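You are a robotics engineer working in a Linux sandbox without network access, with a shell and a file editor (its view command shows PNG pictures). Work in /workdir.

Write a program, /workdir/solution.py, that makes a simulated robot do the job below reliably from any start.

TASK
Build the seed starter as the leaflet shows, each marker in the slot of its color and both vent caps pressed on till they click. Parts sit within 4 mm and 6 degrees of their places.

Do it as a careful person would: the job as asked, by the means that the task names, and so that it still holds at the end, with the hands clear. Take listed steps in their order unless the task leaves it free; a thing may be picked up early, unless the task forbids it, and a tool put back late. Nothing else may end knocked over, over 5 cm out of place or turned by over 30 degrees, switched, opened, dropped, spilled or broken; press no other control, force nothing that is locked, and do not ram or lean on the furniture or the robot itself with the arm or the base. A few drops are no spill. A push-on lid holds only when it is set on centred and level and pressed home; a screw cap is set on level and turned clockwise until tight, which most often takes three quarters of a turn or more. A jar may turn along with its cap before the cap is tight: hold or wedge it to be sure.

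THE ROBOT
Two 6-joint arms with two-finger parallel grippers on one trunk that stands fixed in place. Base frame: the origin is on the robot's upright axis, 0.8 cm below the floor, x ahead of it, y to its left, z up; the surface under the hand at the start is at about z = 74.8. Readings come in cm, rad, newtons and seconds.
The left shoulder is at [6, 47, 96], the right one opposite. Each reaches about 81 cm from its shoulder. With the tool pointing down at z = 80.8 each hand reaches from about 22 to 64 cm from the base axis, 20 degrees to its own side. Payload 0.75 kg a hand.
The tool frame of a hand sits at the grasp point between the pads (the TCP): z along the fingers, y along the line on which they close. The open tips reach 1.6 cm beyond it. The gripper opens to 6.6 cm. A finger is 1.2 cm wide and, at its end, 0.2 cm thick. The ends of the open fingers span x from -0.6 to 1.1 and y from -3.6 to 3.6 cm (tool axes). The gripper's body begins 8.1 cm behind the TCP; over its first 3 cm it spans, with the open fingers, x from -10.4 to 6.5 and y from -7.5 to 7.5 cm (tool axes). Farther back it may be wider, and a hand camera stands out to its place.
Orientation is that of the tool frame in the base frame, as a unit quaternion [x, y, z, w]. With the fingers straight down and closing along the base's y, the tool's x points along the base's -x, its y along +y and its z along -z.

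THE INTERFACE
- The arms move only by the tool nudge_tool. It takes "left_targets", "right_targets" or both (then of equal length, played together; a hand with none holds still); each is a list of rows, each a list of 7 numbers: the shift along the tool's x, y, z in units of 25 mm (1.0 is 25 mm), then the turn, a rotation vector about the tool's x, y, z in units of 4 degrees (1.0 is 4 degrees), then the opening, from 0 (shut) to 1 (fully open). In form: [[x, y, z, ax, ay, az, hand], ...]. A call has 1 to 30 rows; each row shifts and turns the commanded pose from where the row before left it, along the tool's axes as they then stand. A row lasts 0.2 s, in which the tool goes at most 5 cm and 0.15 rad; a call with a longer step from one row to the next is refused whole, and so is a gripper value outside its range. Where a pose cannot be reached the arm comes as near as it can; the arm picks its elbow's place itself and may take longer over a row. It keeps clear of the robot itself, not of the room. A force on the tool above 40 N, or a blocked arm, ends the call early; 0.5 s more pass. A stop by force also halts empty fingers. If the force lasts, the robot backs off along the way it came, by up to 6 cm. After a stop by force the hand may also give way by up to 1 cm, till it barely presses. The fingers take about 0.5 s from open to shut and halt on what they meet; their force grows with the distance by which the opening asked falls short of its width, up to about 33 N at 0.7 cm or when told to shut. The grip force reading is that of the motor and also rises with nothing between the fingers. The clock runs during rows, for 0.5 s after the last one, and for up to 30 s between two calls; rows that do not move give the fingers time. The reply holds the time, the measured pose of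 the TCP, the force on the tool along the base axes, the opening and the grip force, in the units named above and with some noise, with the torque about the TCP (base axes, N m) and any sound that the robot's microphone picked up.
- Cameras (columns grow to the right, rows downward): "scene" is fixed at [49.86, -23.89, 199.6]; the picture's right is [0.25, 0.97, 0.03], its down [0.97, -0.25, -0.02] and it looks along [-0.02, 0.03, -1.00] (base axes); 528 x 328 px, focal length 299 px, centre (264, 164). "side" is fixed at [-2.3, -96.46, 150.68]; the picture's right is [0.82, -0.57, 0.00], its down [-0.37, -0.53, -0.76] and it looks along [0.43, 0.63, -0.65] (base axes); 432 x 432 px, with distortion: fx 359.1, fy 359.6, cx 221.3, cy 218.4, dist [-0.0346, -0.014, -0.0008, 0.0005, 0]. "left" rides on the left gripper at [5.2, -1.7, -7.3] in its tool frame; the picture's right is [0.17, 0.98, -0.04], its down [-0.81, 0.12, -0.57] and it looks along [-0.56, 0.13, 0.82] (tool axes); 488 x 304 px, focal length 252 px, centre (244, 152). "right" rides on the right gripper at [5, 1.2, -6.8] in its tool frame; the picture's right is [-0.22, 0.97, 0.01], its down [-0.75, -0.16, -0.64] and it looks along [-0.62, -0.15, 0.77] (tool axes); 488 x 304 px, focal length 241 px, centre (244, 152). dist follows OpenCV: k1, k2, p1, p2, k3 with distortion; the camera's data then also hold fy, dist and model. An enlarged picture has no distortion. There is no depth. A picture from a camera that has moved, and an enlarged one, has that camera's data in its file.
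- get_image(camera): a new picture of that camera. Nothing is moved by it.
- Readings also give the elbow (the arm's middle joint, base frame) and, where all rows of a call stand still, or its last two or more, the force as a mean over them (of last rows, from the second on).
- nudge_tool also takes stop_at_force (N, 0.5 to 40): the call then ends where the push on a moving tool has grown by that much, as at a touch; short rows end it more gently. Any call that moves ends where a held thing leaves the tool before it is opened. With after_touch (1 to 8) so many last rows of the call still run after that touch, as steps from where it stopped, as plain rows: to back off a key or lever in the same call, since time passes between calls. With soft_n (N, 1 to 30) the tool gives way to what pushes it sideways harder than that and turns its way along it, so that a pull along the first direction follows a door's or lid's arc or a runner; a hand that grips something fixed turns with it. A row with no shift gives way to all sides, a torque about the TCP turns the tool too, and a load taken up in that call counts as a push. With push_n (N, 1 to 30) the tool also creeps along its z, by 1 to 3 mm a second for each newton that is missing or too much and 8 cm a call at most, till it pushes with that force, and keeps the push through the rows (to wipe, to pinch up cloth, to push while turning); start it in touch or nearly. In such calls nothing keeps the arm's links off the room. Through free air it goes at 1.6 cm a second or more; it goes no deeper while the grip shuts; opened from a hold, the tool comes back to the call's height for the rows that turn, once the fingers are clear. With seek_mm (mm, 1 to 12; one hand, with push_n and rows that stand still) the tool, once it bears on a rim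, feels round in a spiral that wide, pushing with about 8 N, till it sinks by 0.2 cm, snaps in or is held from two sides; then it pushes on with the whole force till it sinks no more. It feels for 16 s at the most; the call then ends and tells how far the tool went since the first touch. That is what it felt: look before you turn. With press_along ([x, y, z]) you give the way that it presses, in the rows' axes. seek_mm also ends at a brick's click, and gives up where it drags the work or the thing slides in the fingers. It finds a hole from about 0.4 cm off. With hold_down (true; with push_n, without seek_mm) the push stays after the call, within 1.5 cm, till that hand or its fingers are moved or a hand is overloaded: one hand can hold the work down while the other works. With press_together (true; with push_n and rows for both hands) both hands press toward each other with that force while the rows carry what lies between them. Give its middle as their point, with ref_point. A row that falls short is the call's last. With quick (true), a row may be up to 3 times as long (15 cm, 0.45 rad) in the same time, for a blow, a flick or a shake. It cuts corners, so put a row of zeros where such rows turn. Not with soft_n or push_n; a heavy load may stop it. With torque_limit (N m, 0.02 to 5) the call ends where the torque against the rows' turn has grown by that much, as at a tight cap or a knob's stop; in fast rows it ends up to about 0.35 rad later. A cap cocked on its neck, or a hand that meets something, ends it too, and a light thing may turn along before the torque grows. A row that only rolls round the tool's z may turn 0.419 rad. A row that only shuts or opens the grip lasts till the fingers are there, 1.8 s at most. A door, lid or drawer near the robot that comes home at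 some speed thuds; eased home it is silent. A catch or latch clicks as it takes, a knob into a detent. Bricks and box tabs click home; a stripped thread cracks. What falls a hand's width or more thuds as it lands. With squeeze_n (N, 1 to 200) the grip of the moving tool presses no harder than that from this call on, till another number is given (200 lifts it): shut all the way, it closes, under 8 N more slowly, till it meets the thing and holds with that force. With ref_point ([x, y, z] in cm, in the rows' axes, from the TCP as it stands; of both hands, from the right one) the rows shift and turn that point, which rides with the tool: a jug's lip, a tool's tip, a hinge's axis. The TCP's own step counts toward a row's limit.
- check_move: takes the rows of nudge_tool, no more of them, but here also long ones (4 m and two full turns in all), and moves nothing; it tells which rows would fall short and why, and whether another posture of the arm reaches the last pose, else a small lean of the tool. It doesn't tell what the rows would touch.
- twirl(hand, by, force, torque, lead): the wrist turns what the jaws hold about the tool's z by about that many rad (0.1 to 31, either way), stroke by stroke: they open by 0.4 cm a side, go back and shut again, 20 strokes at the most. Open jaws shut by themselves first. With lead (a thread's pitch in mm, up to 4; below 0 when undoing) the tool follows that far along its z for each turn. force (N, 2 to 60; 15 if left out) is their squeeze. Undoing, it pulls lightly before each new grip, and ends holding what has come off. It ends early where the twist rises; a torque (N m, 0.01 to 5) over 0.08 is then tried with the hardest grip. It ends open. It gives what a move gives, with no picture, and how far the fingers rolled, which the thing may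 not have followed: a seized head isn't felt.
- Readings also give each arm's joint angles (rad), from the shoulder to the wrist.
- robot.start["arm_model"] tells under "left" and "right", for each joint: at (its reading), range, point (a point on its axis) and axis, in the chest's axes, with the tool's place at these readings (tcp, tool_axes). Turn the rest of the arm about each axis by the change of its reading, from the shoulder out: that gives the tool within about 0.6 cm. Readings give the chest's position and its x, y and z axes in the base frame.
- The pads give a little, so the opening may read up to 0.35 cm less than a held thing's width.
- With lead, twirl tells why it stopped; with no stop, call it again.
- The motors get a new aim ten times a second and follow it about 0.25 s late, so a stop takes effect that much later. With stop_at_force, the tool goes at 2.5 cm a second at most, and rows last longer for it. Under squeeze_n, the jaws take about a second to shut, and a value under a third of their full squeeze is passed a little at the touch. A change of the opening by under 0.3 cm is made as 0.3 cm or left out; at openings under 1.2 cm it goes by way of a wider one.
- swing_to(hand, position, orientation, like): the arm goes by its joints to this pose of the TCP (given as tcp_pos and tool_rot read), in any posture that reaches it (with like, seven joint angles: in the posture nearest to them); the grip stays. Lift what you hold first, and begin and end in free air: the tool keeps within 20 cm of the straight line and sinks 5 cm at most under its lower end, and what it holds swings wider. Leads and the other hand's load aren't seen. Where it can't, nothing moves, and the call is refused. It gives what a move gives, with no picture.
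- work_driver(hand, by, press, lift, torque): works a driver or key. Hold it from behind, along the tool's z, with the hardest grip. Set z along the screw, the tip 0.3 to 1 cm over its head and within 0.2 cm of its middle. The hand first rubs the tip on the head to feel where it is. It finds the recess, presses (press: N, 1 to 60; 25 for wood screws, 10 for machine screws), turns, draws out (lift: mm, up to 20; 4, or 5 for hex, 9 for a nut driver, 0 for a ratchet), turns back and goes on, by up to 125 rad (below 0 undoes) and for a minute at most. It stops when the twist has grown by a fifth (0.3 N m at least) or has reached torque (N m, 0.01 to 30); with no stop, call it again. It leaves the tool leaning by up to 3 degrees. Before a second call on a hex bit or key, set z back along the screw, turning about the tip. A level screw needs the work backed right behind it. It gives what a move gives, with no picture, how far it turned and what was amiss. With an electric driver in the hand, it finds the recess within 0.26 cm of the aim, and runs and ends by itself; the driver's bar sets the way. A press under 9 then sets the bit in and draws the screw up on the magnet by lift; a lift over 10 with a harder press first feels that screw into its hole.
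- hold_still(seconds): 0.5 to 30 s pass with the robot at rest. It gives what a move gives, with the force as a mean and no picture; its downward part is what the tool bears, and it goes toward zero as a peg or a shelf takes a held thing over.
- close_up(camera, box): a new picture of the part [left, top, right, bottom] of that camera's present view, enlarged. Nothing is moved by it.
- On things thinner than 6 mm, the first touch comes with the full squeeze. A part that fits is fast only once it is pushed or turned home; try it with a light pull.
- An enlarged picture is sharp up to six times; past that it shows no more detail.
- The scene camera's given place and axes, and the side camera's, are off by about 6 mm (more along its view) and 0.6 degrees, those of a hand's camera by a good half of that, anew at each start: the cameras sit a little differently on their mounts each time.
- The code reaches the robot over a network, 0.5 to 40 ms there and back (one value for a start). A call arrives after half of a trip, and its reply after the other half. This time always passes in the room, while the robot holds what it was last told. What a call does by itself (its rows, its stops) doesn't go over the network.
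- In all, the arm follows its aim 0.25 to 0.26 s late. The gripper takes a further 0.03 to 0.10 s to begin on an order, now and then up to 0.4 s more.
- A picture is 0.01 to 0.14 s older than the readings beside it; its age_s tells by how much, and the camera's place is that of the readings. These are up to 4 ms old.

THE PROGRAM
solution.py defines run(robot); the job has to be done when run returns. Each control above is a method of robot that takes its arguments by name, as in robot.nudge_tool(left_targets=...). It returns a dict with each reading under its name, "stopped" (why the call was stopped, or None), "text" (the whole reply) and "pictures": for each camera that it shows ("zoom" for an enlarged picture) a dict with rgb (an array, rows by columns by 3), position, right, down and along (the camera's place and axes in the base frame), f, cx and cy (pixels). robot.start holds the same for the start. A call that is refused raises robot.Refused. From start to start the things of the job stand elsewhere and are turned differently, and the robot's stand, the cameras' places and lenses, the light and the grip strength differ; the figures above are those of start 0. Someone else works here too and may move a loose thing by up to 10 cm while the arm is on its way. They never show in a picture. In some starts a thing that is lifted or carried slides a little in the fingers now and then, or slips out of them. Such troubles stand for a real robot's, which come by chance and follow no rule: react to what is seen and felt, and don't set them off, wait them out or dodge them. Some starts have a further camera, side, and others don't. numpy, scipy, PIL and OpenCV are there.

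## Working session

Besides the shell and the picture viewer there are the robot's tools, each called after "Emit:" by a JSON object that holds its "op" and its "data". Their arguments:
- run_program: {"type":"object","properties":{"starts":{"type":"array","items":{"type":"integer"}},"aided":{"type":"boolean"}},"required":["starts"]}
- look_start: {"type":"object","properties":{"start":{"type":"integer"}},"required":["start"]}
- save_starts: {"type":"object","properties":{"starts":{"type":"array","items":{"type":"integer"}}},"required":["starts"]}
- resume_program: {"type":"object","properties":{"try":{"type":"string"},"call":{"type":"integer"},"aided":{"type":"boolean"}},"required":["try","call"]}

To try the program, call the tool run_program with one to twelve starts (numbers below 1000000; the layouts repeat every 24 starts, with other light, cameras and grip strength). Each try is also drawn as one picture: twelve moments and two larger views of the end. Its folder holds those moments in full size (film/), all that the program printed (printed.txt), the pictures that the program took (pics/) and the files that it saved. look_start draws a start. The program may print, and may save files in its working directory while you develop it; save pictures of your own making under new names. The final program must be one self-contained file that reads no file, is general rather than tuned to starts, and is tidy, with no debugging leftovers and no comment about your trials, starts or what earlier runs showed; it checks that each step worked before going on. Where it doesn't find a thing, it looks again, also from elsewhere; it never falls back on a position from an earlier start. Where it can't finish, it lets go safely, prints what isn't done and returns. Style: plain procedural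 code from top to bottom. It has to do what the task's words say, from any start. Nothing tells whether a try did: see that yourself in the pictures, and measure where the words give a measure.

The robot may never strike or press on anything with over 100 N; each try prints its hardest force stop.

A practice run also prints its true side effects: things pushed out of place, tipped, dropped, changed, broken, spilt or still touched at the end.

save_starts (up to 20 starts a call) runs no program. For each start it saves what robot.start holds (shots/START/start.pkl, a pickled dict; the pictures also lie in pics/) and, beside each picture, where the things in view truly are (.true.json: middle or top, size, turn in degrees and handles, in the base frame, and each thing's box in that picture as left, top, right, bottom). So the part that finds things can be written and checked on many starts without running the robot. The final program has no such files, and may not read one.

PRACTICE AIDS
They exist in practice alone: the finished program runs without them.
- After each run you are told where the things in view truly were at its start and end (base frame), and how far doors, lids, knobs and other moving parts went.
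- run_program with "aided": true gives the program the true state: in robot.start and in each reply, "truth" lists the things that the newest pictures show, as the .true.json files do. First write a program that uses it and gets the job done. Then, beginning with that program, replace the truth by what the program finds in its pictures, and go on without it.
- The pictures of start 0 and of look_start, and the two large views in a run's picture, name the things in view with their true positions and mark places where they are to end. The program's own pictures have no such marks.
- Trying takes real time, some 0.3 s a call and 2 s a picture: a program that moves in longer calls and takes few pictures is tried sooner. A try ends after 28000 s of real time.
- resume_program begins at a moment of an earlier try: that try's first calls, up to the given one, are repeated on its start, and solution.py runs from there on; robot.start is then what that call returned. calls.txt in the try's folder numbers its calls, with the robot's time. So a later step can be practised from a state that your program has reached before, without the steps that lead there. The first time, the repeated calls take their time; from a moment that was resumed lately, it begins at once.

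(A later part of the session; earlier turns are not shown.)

Emit:
{"op": "run_program", "data": {"starts": [24,25,26,27,28,29,30,31,32,33,34,35]}}

```text
start 24: the program ran to its end; ended at 4 s after 14 calls; force stops 0; side effects: none; picture: runs/010_start24/film.png
truly, at the start (base frame, cm): water reservoir middle [50.7, -18.1, 76.4], turned 83.0 degrees; deck leg middle [49.6, -38.1, 77.5], turned 176.0 degrees; deck leg middle [30.3, -63.7, 77.5], turned -38.0 degrees; deck leg middle [32.1, -26.0, 77.5], turned -179.0 degrees; pot deck middle [66.4, 16.3, 76.2], turned -112.0 degrees; sown pot middle [30.2, -6.6, 78.0], turned 16.0 degrees; tomato marker middle [27.5, -47.6, 78.5], turned -90.0 degrees; sown pot middle [51.8, 29.6, 78.0], turned 41.0 degrees; squash marker middle [27.4, -34.6, 78.5], turned -90.0 degrees; sown pot middle [38.5, 0.7, 78.0], turned 3.0 degrees; basil marker middle [27.2, -56.2, 78.5], turned -90.0 degrees; sown pot middle [29.8, -17.4, 78.0], turned -32.0 degrees; carrot marker middle [27.5, -39.0, 78.5], turned -90.0 degrees; sown pot middle [43.5, 18.4, 78.0], turned 70.0 degrees; radish marker middle [27.2, -51.9, 78.5], turned -90.0 degrees; sown pot middle [42.4, 29.5, 78.0], turned 105.0 degrees
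truly, at the end (base frame, cm): water reservoir middle [50.7, -18.1, 76.4], turned 83.0 degrees; deck leg middle [49.6, -38.1, 77.5], turned 176.0 degrees; deck leg middle [30.3, -63.7, 77.5], turned -38.0 degrees; deck leg middle [32.1, -26.0, 77.5], turned -179.0 degrees; pot deck middle [66.4, 16.3, 76.2], turned -112.0 degrees; sown pot middle [30.2, -6.6, 78.0], turned 16.0 degrees; tomato marker middle [27.5, -47.6, 78.5], turned -90.0 degrees; sown pot middle [51.8, 29.6, 78.0], turned 41.0 degrees; squash marker middle [27.4, -34.6, 78.5], turned -90.0 degrees; sown pot middle [38.5, 0.7, 78.0], turned 3.0 degrees; basil marker middle [27.2, -56.2, 78.5], turned -90.0 degrees; sown pot middle [29.8, -17.4, 78.0], turned -32.0 degrees; carrot marker middle [27.5, -39.0, 78.5], turned -90.0 degrees; sown pot middle [43.5, 18.4, 78.0], turned 70.0 degrees; radish marker middle [27.2, -51.9, 78.5], turned -90.0 degrees; sown pot middle [42.4, 29.5, 78.0], turned 105.0 degrees
10 528 328 4.0

start 25: the program ran to its end; ended at 3 s after 12 calls; force stops 0; side effects: none; picture: runs/010_start25/film.png
truly, at the start (base frame, cm): water reservoir middle [55.4, -1.9, 75.2], turned 21.0 degrees; deck leg middle [45.5, -17.0, 76.2], turned -149.0 degrees; deck leg middle [38.4, -14.7, 76.2], turned -141.0 degrees; deck leg middle [39.1, -39.7, 76.2], turned -147.0 degrees; deck leg middle [38.0, -32.1, 76.2], turned -177.0 degrees; pot deck middle [64.5, 32.3, 75.0], turned -69.0 degrees; sown pot middle [33.6, 25.9, 76.7], turned 4.0 degrees; tomato marker middle [44.8, -36.7, 77.2], turned -69.0 degrees; sown pot middle [47.1, 26.7, 76.7], turned -57.0 degrees; squash marker middle [40.5, -25.6, 77.2], turned -69.0 degrees; sown pot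 middle [29.0, 38.0, 76.7], turned -142.0 degrees; basil marker middle [47.4, -44.2, 77.2], turned -69.0 degrees; sown pot middle [48.4, 17.0, 76.7], turned 171.0 degrees; carrot marker middle [41.9, -29.3, 77.2], turned -69.0 degrees; sown pot middle [36.5, 14.7, 76.7], turned -12.0 degrees; radish marker middle [46.0, -40.5, 77.2], turned -69.0 degrees
truly, at the end (base frame, cm): water reservoir middle [55.4, -1.9, 75.2], turned 21.0 degrees; deck leg middle [45.5, -17.0, 76.2], turned -149.0 degrees; deck leg middle [38.4, -14.7, 76.2], turned -141.0 degrees; deck leg middle [39.1, -39.7, 76.2], turned -147.0 degrees; deck leg middle [38.0, -32.1, 76.2], turned -177.0 degrees; pot deck middle [64.5, 32.3, 75.0], turned -69.0 degrees; sown pot middle [33.6, 25.9, 76.7], turned 4.0 degrees; tomato marker middle [44.8, -36.7, 77.2], turned -69.0 degrees; sown pot middle [47.1, 26.7, 76.7], turned -57.0 degrees; squash marker middle [40.5, -25.6, 77.2], turned -69.0 degrees; sown pot middle [29.0, 38.0, 76.7], turned -142.0 degrees; basil marker middle [47.4, -44.2, 77.2], turned -69.0 degrees; sown pot middle [48.4, 17.0, 76.7], turned 171.0 degrees; carrot marker middle [41.9, -29.3, 77.2], turned -69.0 degrees; sown pot middle [36.5, 14.7, 76.7], turned -12.0 degrees; radish marker middle [46.0, -40.5, 77.2], turned -69.0 degrees
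8 528 328 2.8

start 26: the program ran to its end; ended at 4 s after 12 calls; force stops 0; side effects: none; picture: runs/010_start26/film.png
truly, at the start (base frame, cm): water reservoir middle [44.3, -9.4, 76.0], turned -110.0 degrees; deck leg middle [37.9, -52.7, 77.0], turned 111.0 degrees; deck leg middle [31.4, -1.4, 77.0], turned -83.0 degrees; deck leg middle [26.9, -25.6, 77.0], turned -137.0 degrees; deck leg middle [35.9, -26.1, 77.0], turned -24.0 degrees; pot deck middle [66.0, 20.7, 75.8], turned 1.0 degrees; sown pot middle [40.2, 8.8, 77.5], turned -101.0 degrees; tomato marker middle [32.7, -42.6, 78.0], turned -105.0 degrees; sown pot middle [35.1, 30.2, 77.5], turned 158.0 degrees; squash marker middle [35.7, -31.3, 78.0], turned -105.0 degrees; sown pot middle [31.7, 17.2, 77.5], turned -30.0 degrees; basil marker middle [30.5, -50.0, 78.0], turned -105.0 degrees; sown pot middle [61.4, -16.8, 77.5], turned 52.0 degrees; carrot marker middle [34.7, -35.0, 78.0], turned -105.0 degrees; sown pot middle [31.3, 6.8, 77.5], turned 161.0 degrees; radish marker middle [31.5, -46.3, 78.0], turned -103.0 degrees
truly, at the end (base frame, cm): water reservoir middle [44.3, -9.4, 76.0], turned -110.0 degrees; deck leg middle [37.9, -52.7, 77.0], turned 111.0 degrees; deck leg middle [31.4, -1.4, 77.0], turned -83.0 degrees; deck leg middle [26.9, -25.6, 77.0], turned -137.0 degrees; deck leg middle [35.9, -26.1, 77.0], turned -24.0 degrees; pot deck middle [66.0, 20.7, 75.8], turned 1.0 degrees; sown pot middle [40.2, 8.8, 77.5], turned -101.0 degrees; tomato marker middle [32.7, -42.6, 78.0], turned -105.0 degrees; sown pot middle [35.1, 30.2, 77.5], turned 158.0 degrees; squash marker middle [35.7, -31.3, 78.0], turned -105.0 degrees; sown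 pot middle [31.7, 17.2, 77.5], turned -30.0 degrees; basil marker middle [30.5, -50.0, 78.0], turned -105.0 degrees; sown pot middle [61.4, -16.8, 77.5], turned 52.0 degrees; carrot marker middle [34.7, -35.0, 78.0], turned -105.0 degrees; sown pot middle [31.3, 6.8, 77.5], turned 161.0 degrees; radish marker middle [31.5, -46.3, 78.0], turned -103.0 degrees
8 528 328 3.1

start 27: the program ran to its end; ended at 4 s after 12 calls; force stops 0; side effects: none; picture: runs/010_start27/film.png
truly, at the start (base frame, cm): water reservoir middle [44.9, -0.3, 75.5], turned -88.0 degrees; deck leg middle [64.9, 1.1, 76.6], turned 59.0 degrees; deck leg middle [36.6, -28.3, 76.6], turned -8.0 degrees; deck leg middle [38.9, -18.1, 76.6], turned 126.0 degrees; deck leg middle [56.4, -34.1, 76.6], turned -105.0 degrees; pot deck middle [47.9, 32.6, 75.3], turned -84.0 degrees; sown pot middle [29.7, 5.2, 77.1], turned 78.0 degrees; tomato marker middle [49.1, -33.6, 77.6], turned -99.0 degrees; sown pot middle [32.7, 19.1, 77.1], turned -87.0 degrees; squash marker middle [51.0, -21.1, 77.6], turned -99.0 degrees; sown pot middle [25.8, 38.5, 77.1], turned 17.0 degrees; basil marker middle [47.6, -41.9, 77.6], turned -99.0 degrees; sown pot middle [60.2, 15.5, 77.1], turned 73.0 degrees; carrot marker middle [50.4, -25.2, 77.6], turned -99.0 degrees; sown pot middle [26.5, 27.7, 77.1], turned -105.0 degrees; radish marker middle [48.2, -37.8, 77.6], turned -99.0 degrees
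truly, at the end (base frame, cm): water reservoir middle [44.9, -0.3, 75.5], turned -88.0 degrees; deck leg middle [64.9, 1.1, 76.6], turned 59.0 degrees; deck leg middle [36.6, -28.3, 76.6], turned -8.0 degrees; deck leg middle [38.9, -18.1, 76.6], turned 126.0 degrees; deck leg middle [56.4, -34.1, 76.6], turned -105.0 degrees; pot deck middle [47.9, 32.6, 75.3], turned -84.0 degrees; sown pot middle [29.7, 5.2, 77.1], turned 78.0 degrees; tomato marker middle [49.1, -33.6, 77.6], turned -99.0 degrees; sown pot middle [32.7, 19.1, 77.1], turned -87.0 degrees; squash marker middle [51.0, -21.1, 77.6], turned -99.0 degrees; sown pot middle [25.8, 38.5, 77.1], turned 17.0 degrees; basil marker middle [47.6, -41.9, 77.6], turned -99.0 degrees; sown pot middle [60.2, 15.5, 77.1], turned 73.0 degrees; carrot marker middle [50.4, -25.2, 77.6], turned -99.0 degrees; sown pot middle [26.5, 27.7, 77.1], turned -105.0 degrees; radish marker middle [48.2, -37.8, 77.6], turned -99.0 degrees
8 528 328 3.0

start 28: the program ran to its end; ended at 4 s after 14 calls; force stops 0; side effects: none; picture: runs/010_start28/film.png
truly, at the start (base frame, cm): water reservoir middle [57.5, 1.1, 76.4], turned 16.0 degrees; deck leg middle [51.9, -28.4, 77.5], turned -155.0 degrees; deck leg middle [38.4, -20.6, 77.5], turned -106.0 degrees; deck leg middle [36.9, 5.2, 77.5], turned -89.0 degrees; deck leg middle [55.6, -32.1, 77.5], turned -21.0 degrees; pot deck middle [56.6, 48.1, 76.2], turned -179.0 degrees; sown pot middle [27.8, 49.6, 78.0], turned 53.0 degrees; tomato marker middle [43.9, -23.2, 78.5], turned -73.0 degrees; sown pot middle [32.5, 15.4, 78.0], turned 167.0 degrees; squash marker middle [40.3, -11.2, 78.5], turned -73.0 degrees; sown pot middle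 [40.1, 34.4, 78.0], turned -162.0 degrees; basil marker middle [42.7, -19.2, 78.5], turned -73.0 degrees; sown pot middle [31.7, 34.1, 78.0], turned -58.0 degrees; carrot marker middle [41.5, -15.2, 78.5], turned -73.0 degrees; sown pot middle [52.3, 19.9, 78.0], turned -97.0 degrees; radish marker middle [46.2, -31.2, 78.5], turned -73.0 degrees
truly, at the end (base frame, cm): water reservoir middle [57.5, 1.1, 76.4], turned 16.0 degrees; deck leg middle [51.9, -28.4, 77.5], turned -155.0 degrees; deck leg middle [38.4, -20.6, 77.5], turned -106.0 degrees; deck leg middle [36.9, 5.2, 77.5], turned -89.0 degrees; deck leg middle [55.6, -32.1, 77.5], turned -21.0 degrees; pot deck middle [56.6, 48.1, 76.2], turned -179.0 degrees; sown pot middle [27.8, 49.6, 78.0], turned 53.0 degrees; tomato marker middle [43.9, -23.2, 78.5], turned -73.0 degrees; sown pot middle [32.5, 15.4, 78.0], turned 167.0 degrees; squash marker middle [40.3, -11.2, 78.5], turned -73.0 degrees; sown pot middle [40.1, 34.4, 78.0], turned -162.0 degrees; basil marker middle [42.7, -19.2, 78.5], turned -73.0 degrees; sown pot middle [31.7, 34.1, 78.0], turned -58.0 degrees; carrot marker middle [41.5, -15.2, 78.5], turned -73.0 degrees; sown pot middle [52.3, 19.9, 78.0], turned -97.0 degrees; radish marker middle [46.2, -31.2, 78.5], turned -73.0 degrees
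10 528 328 3.2

start 29: the program ran to its end; ended at 4 s after 11 calls; force stops 0; side effects: none; picture: runs/010_start29/film.png
truly, at the start (base frame, cm): water reservoir middle [55.4, 5.5, 75.7], turned 171.0 degrees; deck leg middle [36.2, -2.2, 76.8], turned -118.0 degrees; deck leg middle [46.0, -32.6, 76.8], turned -29.0 degrees; deck leg middle [59.1, -7.7, 76.8], turned 10.0 degrees; deck leg middle [43.8, -39.0, 76.8], turned 162.0 degrees; pot deck middle [53.0, 37.2, 75.6], turned -63.0 degrees; sown pot middle [29.2, 19.3, 77.2], turned -125.0 degrees; tomato marker middle [47.7, -22.2, 77.7], turned -75.0 degrees; sown pot middle [34.3, 9.7, 77.2], turned 69.0 degrees; squash marker middle [44.6, -10.8, 77.7], turned -75.0 degrees; sown pot middle [25.5, 31.9, 77.2], turned 93.0 degrees; basil marker middle [49.5, -29.8, 77.7], turned -75.0 degrees; sown pot middle [39.9, 22.9, 77.2], turned -38.0 degrees; carrot marker middle [45.6, -14.6, 77.7], turned -75.0 degrees; sown pot middle [36.9, 34.3, 77.2], turned -94.0 degrees; radish marker middle [48.5, -26.0, 77.7], turned -75.0 degrees
truly, at the end (base frame, cm): water reservoir middle [55.4, 5.5, 75.7], turned 171.0 degrees; deck leg middle [36.2, -2.2, 76.8], turned -118.0 degrees; deck leg middle [46.0, -32.6, 76.8], turned -29.0 degrees; deck leg middle [59.1, -7.7, 76.8], turned 10.0 degrees; deck leg middle [43.8, -39.0, 76.8], turned 162.0 degrees; pot deck middle [53.0, 37.2, 75.6], turned -63.0 degrees; sown pot middle [29.2, 19.3, 77.2], turned -125.0 degrees; tomato marker middle [47.7, -22.2, 77.7], turned -75.0 degrees; sown pot middle [34.3, 9.7, 77.2], turned 69.0 degrees; squash marker middle [44.6, -10.8, 77.7], turned -75.0 degrees; sown pot middle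 [25.5, 31.9, 77.2], turned 93.0 degrees; basil marker middle [49.5, -29.8, 77.7], turned -75.0 degrees; sown pot middle [39.9, 22.9, 77.2], turned -38.0 degrees; carrot marker middle [45.6, -14.6, 77.7], turned -75.0 degrees; sown pot middle [36.9, 34.3, 77.2], turned -94.0 degrees; radish marker middle [48.5, -26.0, 77.7], turned -75.0 degrees
7 528 328 3.0

start 30: the program ran to its end; ended at 4 s after 14 calls; force stops 0; side effects: none; picture: runs/010_start30/film.png
truly, at the start (base frame, cm): water reservoir middle [47.6, 4.3, 75.7], turned -110.0 degrees; deck leg middle [38.1, -28.9, 76.8], turned -152.0 degrees; deck leg middle [59.9, -4.3, 76.8], turned 46.0 degrees; deck leg middle [26.1, -26.5, 76.8], turned 68.0 degrees; deck leg middle [25.2, -17.4, 76.8], turned 34.0 degrees; pot deck middle [71.4, 37.3, 75.5], turned 178.0 degrees; sown pot middle [37.4, 20.5, 77.3], turned 75.0 degrees; tomato marker middle [31.0, -28.6, 77.9], turned -108.0 degrees; sown pot middle [54.2, 24.6, 77.3], turned -5.0 degrees; squash marker middle [35.0, -16.1, 77.9], turned -108.0 degrees; sown pot middle [47.1, 36.3, 77.3], turned -115.0 degrees; basil marker middle [28.0, -36.8, 77.9], turned -108.0 degrees; sown pot middle [46.1, 26.4, 77.3], turned -90.0 degrees; carrot marker middle [33.6, -20.3, 77.9], turned -108.0 degrees; sown pot middle [49.8, 51.5, 77.3], turned 66.0 degrees; radish marker middle [29.3, -32.7, 77.9], turned -108.0 degrees
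truly, at the end (base frame, cm): water reservoir middle [47.6, 4.3, 75.7], turned -110.0 degrees; deck leg middle [38.1, -28.9, 76.8], turned -152.0 degrees; deck leg middle [59.9, -4.3, 76.8], turned 46.0 degrees; deck leg middle [26.1, -26.5, 76.8], turned 68.0 degrees; deck leg middle [25.2, -17.4, 76.8], turned 34.0 degrees; pot deck middle [71.4, 37.3, 75.5], turned 178.0 degrees; sown pot middle [37.4, 20.5, 77.3], turned 75.0 degrees; tomato marker middle [31.0, -28.6, 77.9], turned -108.0 degrees; sown pot middle [54.2, 24.6, 77.3], turned -5.0 degrees; squash marker middle [35.0, -16.1, 77.9], turned -108.0 degrees; sown pot middle [47.1, 36.3, 77.3], turned -115.0 degrees; basil marker middle [28.0, -36.8, 77.9], turned -108.0 degrees; sown pot middle [46.1, 26.4, 77.3], turned -90.0 degrees; carrot marker middle [33.6, -20.3, 77.9], turned -108.0 degrees; sown pot middle [49.8, 51.5, 77.3], turned 66.0 degrees; radish marker middle [29.3, -32.7, 77.9], turned -108.0 degrees
10 528 328 4.3

start 31: the program ran to its end; ended at 4 s after 14 calls; force stops 0; side effects: none; picture: runs/010_start31/film.png
truly, at the start (base frame, cm): water reservoir middle [52.9, 4.1, 74.8], turned -90.0 degrees; deck leg middle [39.4, -19.2, 76.0], turned 117.0 degrees; deck leg middle [36.0, 5.1, 76.0], turned -166.0 degrees; deck leg middle [55.8, -36.5, 76.0], turned 68.0 degrees; deck leg middle [55.9, -22.7, 76.0], turned -45.0 degrees; pot deck middle [63.4, 39.0, 74.6], turned 94.0 degrees; sown pot middle [38.4, 12.5, 76.5], turned 94.0 degrees; tomato marker middle [44.3, -27.3, 77.0], turned -98.0 degrees; sown pot middle [42.0, 44.2, 76.5], turned -40.0 degrees; squash marker middle [45.9, -14.7, 77.0], turned -98.0 degrees; sown pot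 middle [32.5, 46.8, 76.5], turned 127.0 degrees; basil marker middle [42.8, -35.7, 77.0], turned -98.0 degrees; sown pot middle [45.2, 22.0, 76.5], turned -147.0 degrees; carrot marker middle [45.4, -18.9, 77.0], turned -98.0 degrees; sown pot middle [68.9, 11.7, 76.5], turned 131.0 degrees; radish marker middle [43.4, -31.5, 77.0], turned -98.0 degrees
truly, at the end (base frame, cm): water reservoir middle [52.9, 4.1, 74.8], turned -90.0 degrees; deck leg middle [39.4, -19.2, 76.0], turned 117.0 degrees; deck leg middle [36.0, 5.1, 76.0], turned -166.0 degrees; deck leg middle [55.8, -36.5, 76.0], turned 68.0 degrees; deck leg middle [55.9, -22.7, 76.0], turned -45.0 degrees; pot deck middle [63.4, 39.0, 74.6], turned 94.0 degrees; sown pot middle [38.4, 12.5, 76.5], turned 94.0 degrees; tomato marker middle [44.3, -27.3, 77.0], turned -98.0 degrees; sown pot middle [42.0, 44.2, 76.5], turned -40.0 degrees; squash marker middle [45.9, -14.7, 77.0], turned -98.0 degrees; sown pot middle [32.5, 46.8, 76.5], turned 127.0 degrees; basil marker middle [42.8, -35.7, 77.0], turned -98.0 degrees; sown pot middle [45.2, 22.0, 76.5], turned -147.0 degrees; carrot marker middle [45.4, -18.9, 77.0], turned -98.0 degrees; sown pot middle [68.9, 11.7, 76.5], turned 131.0 degrees; radish marker middle [43.4, -31.5, 77.0], turned -98.0 degrees
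10 528 328 3.6

start 32: the program ran to its end; ended at 4 s after 14 calls; force stops 0; side effects: none; picture: runs/010_start32/film.png
truly, at the start (base frame, cm): water reservoir middle [48.0, 0.6, 75.2], turned 70.0 degrees; deck leg middle [66.0, -8.4, 76.2], turned 91.0 degrees; deck leg middle [63.1, -4.2, 76.2], turned -112.0 degrees; deck leg middle [45.3, -23.3, 76.2], turned 169.0 degrees; deck leg middle [27.1, -15.5, 76.2], turned 146.0 degrees; pot deck middle [67.1, 28.9, 75.0], turned 174.0 degrees; sown pot middle [31.7, 18.9, 76.7], turned -94.0 degrees; tomato marker middle [28.8, -34.2, 77.2], turned -103.0 degrees; sown pot middle [49.8, 26.7, 76.7], turned 62.0 degrees; squash marker middle [32.0, -22.7, 77.2], turned -106.0 degrees; sown pot middle [34.4, 8.6, 76.7], turned 105.0 degrees; basil marker middle [26.6, -41.9, 77.2], turned -106.0 degrees; sown pot middle [36.1, 31.0, 76.7], turned 0.0 degrees; carrot marker middle [31.0, -26.6, 77.2], turned -106.0 degrees; sown pot middle [39.8, 20.6, 76.7], turned -75.0 degrees; radish marker middle [27.7, -38.1, 77.2], turned -106.0 degrees
truly, at the end (base frame, cm): water reservoir middle [48.0, 0.6, 75.2], turned 70.0 degrees; deck leg middle [66.0, -8.4, 76.2], turned 91.0 degrees; deck leg middle [63.1, -4.2, 76.2], turned -112.0 degrees; deck leg middle [45.3, -23.3, 76.2], turned 169.0 degrees; deck leg middle [27.1, -15.5, 76.2], turned 146.0 degrees; pot deck middle [67.1, 28.9, 75.0], turned 174.0 degrees; sown pot middle [31.7, 18.9, 76.7], turned -94.0 degrees; tomato marker middle [28.8, -34.2, 77.2], turned -103.0 degrees; sown pot middle [49.8, 26.7, 76.7], turned 62.0 degrees; squash marker middle [32.0, -22.7, 77.2], turned -106.0 degrees; sown pot middle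 [34.4, 8.6, 76.7], turned 105.0 degrees; basil marker middle [26.6, -41.9, 77.2], turned -106.0 degrees; sown pot middle [36.1, 31.0, 76.7], turned 0.0 degrees; carrot marker middle [31.0, -26.6, 77.2], turned -106.0 degrees; sown pot middle [39.8, 20.6, 76.7], turned -75.0 degrees; radish marker middle [27.7, -38.1, 77.2], turned -106.0 degrees
10 528 328 3.1

start 33: the program ran to its end; ended at 4 s after 13 calls; force stops 0; side effects: none; picture: runs/010_start33/film.png
truly, at the start (base frame, cm): water reservoir middle [47.6, 3.0, 76.3], turned -86.0 degrees; deck leg middle [56.2, -13.7, 77.4], turned 132.0 degrees; deck leg middle [37.0, -15.0, 77.4], turned 42.0 degrees; deck leg middle [35.8, -41.0, 77.4], turned -75.0 degrees; deck leg middle [65.5, -13.5, 77.4], turned -98.0 degrees; pot deck middle [50.6, 46.3, 76.1], turned 88.0 degrees; sown pot middle [29.9, 34.6, 77.9], turned -52.0 degrees; tomato marker middle [43.7, -32.3, 78.4], turned -89.0 degrees; sown pot middle [64.4, 23.1, 77.9], turned 136.0 degrees; squash marker middle [43.6, -19.5, 78.4], turned -89.0 degrees; sown pot middle [31.8, 18.8, 77.9], turned 7.0 degrees; basil marker middle [43.5, -40.8, 78.4], turned -89.0 degrees; sown pot middle [43.8, 24.6, 77.9], turned 79.0 degrees; carrot marker middle [43.6, -23.7, 78.4], turned -89.0 degrees; sown pot middle [66.1, 2.4, 77.9], turned 167.0 degrees; radish marker middle [43.5, -36.6, 78.4], turned -89.0 degrees
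truly, at the end (base frame, cm): water reservoir middle [47.6, 3.0, 76.3], turned -86.0 degrees; deck leg middle [56.2, -13.7, 77.4], turned 132.0 degrees; deck leg middle [37.0, -15.0, 77.4], turned 42.0 degrees; deck leg middle [35.8, -41.0, 77.4], turned -75.0 degrees; deck leg middle [65.5, -13.5, 77.4], turned -98.0 degrees; pot deck middle [50.6, 46.3, 76.1], turned 88.0 degrees; sown pot middle [29.9, 34.6, 77.9], turned -52.0 degrees; tomato marker middle [43.7, -32.3, 78.4], turned -89.0 degrees; sown pot middle [64.4, 23.1, 77.9], turned 136.0 degrees; squash marker middle [43.6, -19.5, 78.4], turned -89.0 degrees; sown pot middle [31.8, 18.8, 77.9], turned 7.0 degrees; basil marker middle [43.5, -40.8, 78.4], turned -89.0 degrees; sown pot middle [43.8, 24.6, 77.9], turned 79.0 degrees; carrot marker middle [43.6, -23.7, 78.4], turned -89.0 degrees; sown pot middle [66.1, 2.4, 77.9], turned 167.0 degrees; radish marker middle [43.5, -36.6, 78.4], turned -89.0 degrees
9 528 328 2.7

start 34: the program ran to its end; ended at 4 s after 13 calls; force stops 0; side effects: none; picture: runs/010_start34/film.png
truly, at the start (base frame, cm): water reservoir middle [53.7, -4.3, 75.9], turned 5.0 degrees; deck leg middle [28.1, -4.4, 77.0], turned 173.0 degrees; deck leg middle [46.1, -35.0, 77.0], turned -37.0 degrees; deck leg middle [58.5, -19.6, 77.0], turned -146.0 degrees; deck leg middle [43.4, -42.3, 77.0], turned -15.0 degrees; pot deck middle [58.5, 38.0, 75.7], turned -114.0 degrees; sown pot middle [41.1, 45.4, 77.5], turned -17.0 degrees; tomato marker middle [35.0, -34.9, 78.0], turned -89.0 degrees; sown pot middle [35.8, 20.8, 77.5], turned 112.0 degrees; squash marker middle [34.8, -22.7, 78.0], turned -89.0 degrees; sown pot middle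 [50.7, 10.8, 77.5], turned 56.0 degrees; basil marker middle [34.9, -43.0, 78.0], turned -89.0 degrees; sown pot middle [35.7, 33.2, 77.5], turned 33.0 degrees; carrot marker middle [34.9, -26.7, 78.0], turned -89.0 degrees; sown pot middle [35.4, 10.6, 77.5], turned -76.0 degrees; radish marker middle [34.8, -38.9, 78.0], turned -89.0 degrees
truly, at the end (base frame, cm): water reservoir middle [53.7, -4.3, 75.9], turned 5.0 degrees; deck leg middle [28.1, -4.4, 77.0], turned 173.0 degrees; deck leg middle [46.1, -35.0, 77.0], turned -37.0 degrees; deck leg middle [58.5, -19.6, 77.0], turned -146.0 degrees; deck leg middle [43.4, -42.3, 77.0], turned -15.0 degrees; pot deck middle [58.5, 38.0, 75.7], turned -114.0 degrees; sown pot middle [41.1, 45.4, 77.5], turned -17.0 degrees; tomato marker middle [35.0, -34.9, 78.0], turned -89.0 degrees; sown pot middle [35.8, 20.8, 77.5], turned 112.0 degrees; squash marker middle [34.8, -22.7, 78.0], turned -89.0 degrees; sown pot middle [50.7, 10.8, 77.5], turned 56.0 degrees; basil marker middle [34.9, -43.0, 78.0], turned -89.0 degrees; sown pot middle [35.7, 33.2, 77.5], turned 33.0 degrees; carrot marker middle [34.9, -26.7, 78.0], turned -89.0 degrees; sown pot middle [35.4, 10.6, 77.5], turned -76.0 degrees; radish marker middle [34.8, -38.9, 78.0], turned -89.0 degrees
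9 528 328 3.3

start 35: the program ran to its end; ended at 4 s after 14 calls; force stops 0; side effects: none; picture: runs/010_start35/film.png
truly, at the start (base frame, cm): water reservoir middle [44.3, -4.0, 75.5], turned 3.0 degrees; deck leg middle [48.6, -23.9, 76.5], turned 99.0 degrees; deck leg middle [64.3, 2.9, 76.5], turned 52.0 degrees; deck leg middle [46.3, -30.0, 76.5], turned 64.0 degrees; deck leg middle [46.8, -37.6, 76.5], turned -124.0 degrees; pot deck middle [53.4, 34.9, 75.3], turned 112.0 degrees; sown pot middle [29.5, 16.4, 77.0], turned -175.0 degrees; tomato marker middle [37.9, -23.7, 77.5], turned -82.0 degrees; sown pot middle [39.0, 17.5, 77.0], turned -45.0 degrees; squash marker middle [37.3, -19.7, 77.5], turned -82.0 degrees; sown pot middle [39.4, 35.5, 77.0], turned 154.0 degrees; basil marker middle [39.9, -39.5, 77.5], turned -82.0 degrees; sown pot middle [28.9, 29.9, 77.0], turned 49.0 degrees; carrot marker middle [39.3, -35.5, 77.5], turned 98.0 degrees; sown pot middle [41.2, 29.2, 77.0], turned -70.0 degrees; radish marker middle [39.1, -31.5, 77.5], turned 98.0 degrees
truly, at the end (base frame, cm): water reservoir middle [44.3, -4.0, 75.5], turned 3.0 degrees; deck leg middle [48.6, -23.9, 76.5], turned 99.0 degrees; deck leg middle [64.3, 2.9, 76.5], turned 52.0 degrees; deck leg middle [46.3, -30.0, 76.5], turned 64.0 degrees; deck leg middle [46.8, -37.6, 76.5], turned -124.0 degrees; pot deck middle [53.4, 34.9, 75.3], turned 112.0 degrees; sown pot middle [29.5, 16.4, 77.0], turned -175.0 degrees; tomato marker middle [37.9, -23.7, 77.5], turned -82.0 degrees; sown pot middle [39.0, 17.5, 77.0], turned -45.0 degrees; squash marker middle [37.3, -19.7, 77.5], turned -82.0 degrees; sown pot middle [39.4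, 35.5, 77.0], turned 154.0 degrees; basil marker middle [39.9, -39.5, 77.5], turned -82.0 degrees; sown pot middle [28.9, 29.9, 77.0], turned 49.0 degrees; carrot marker middle [39.3, -35.5, 77.5], turned 98.0 degrees; sown pot middle [41.2, 29.2, 77.0], turned -70.0 degrees; radish marker middle [39.1, -31.5, 77.5], turned 98.0 degrees
10 528 328 3.2
```

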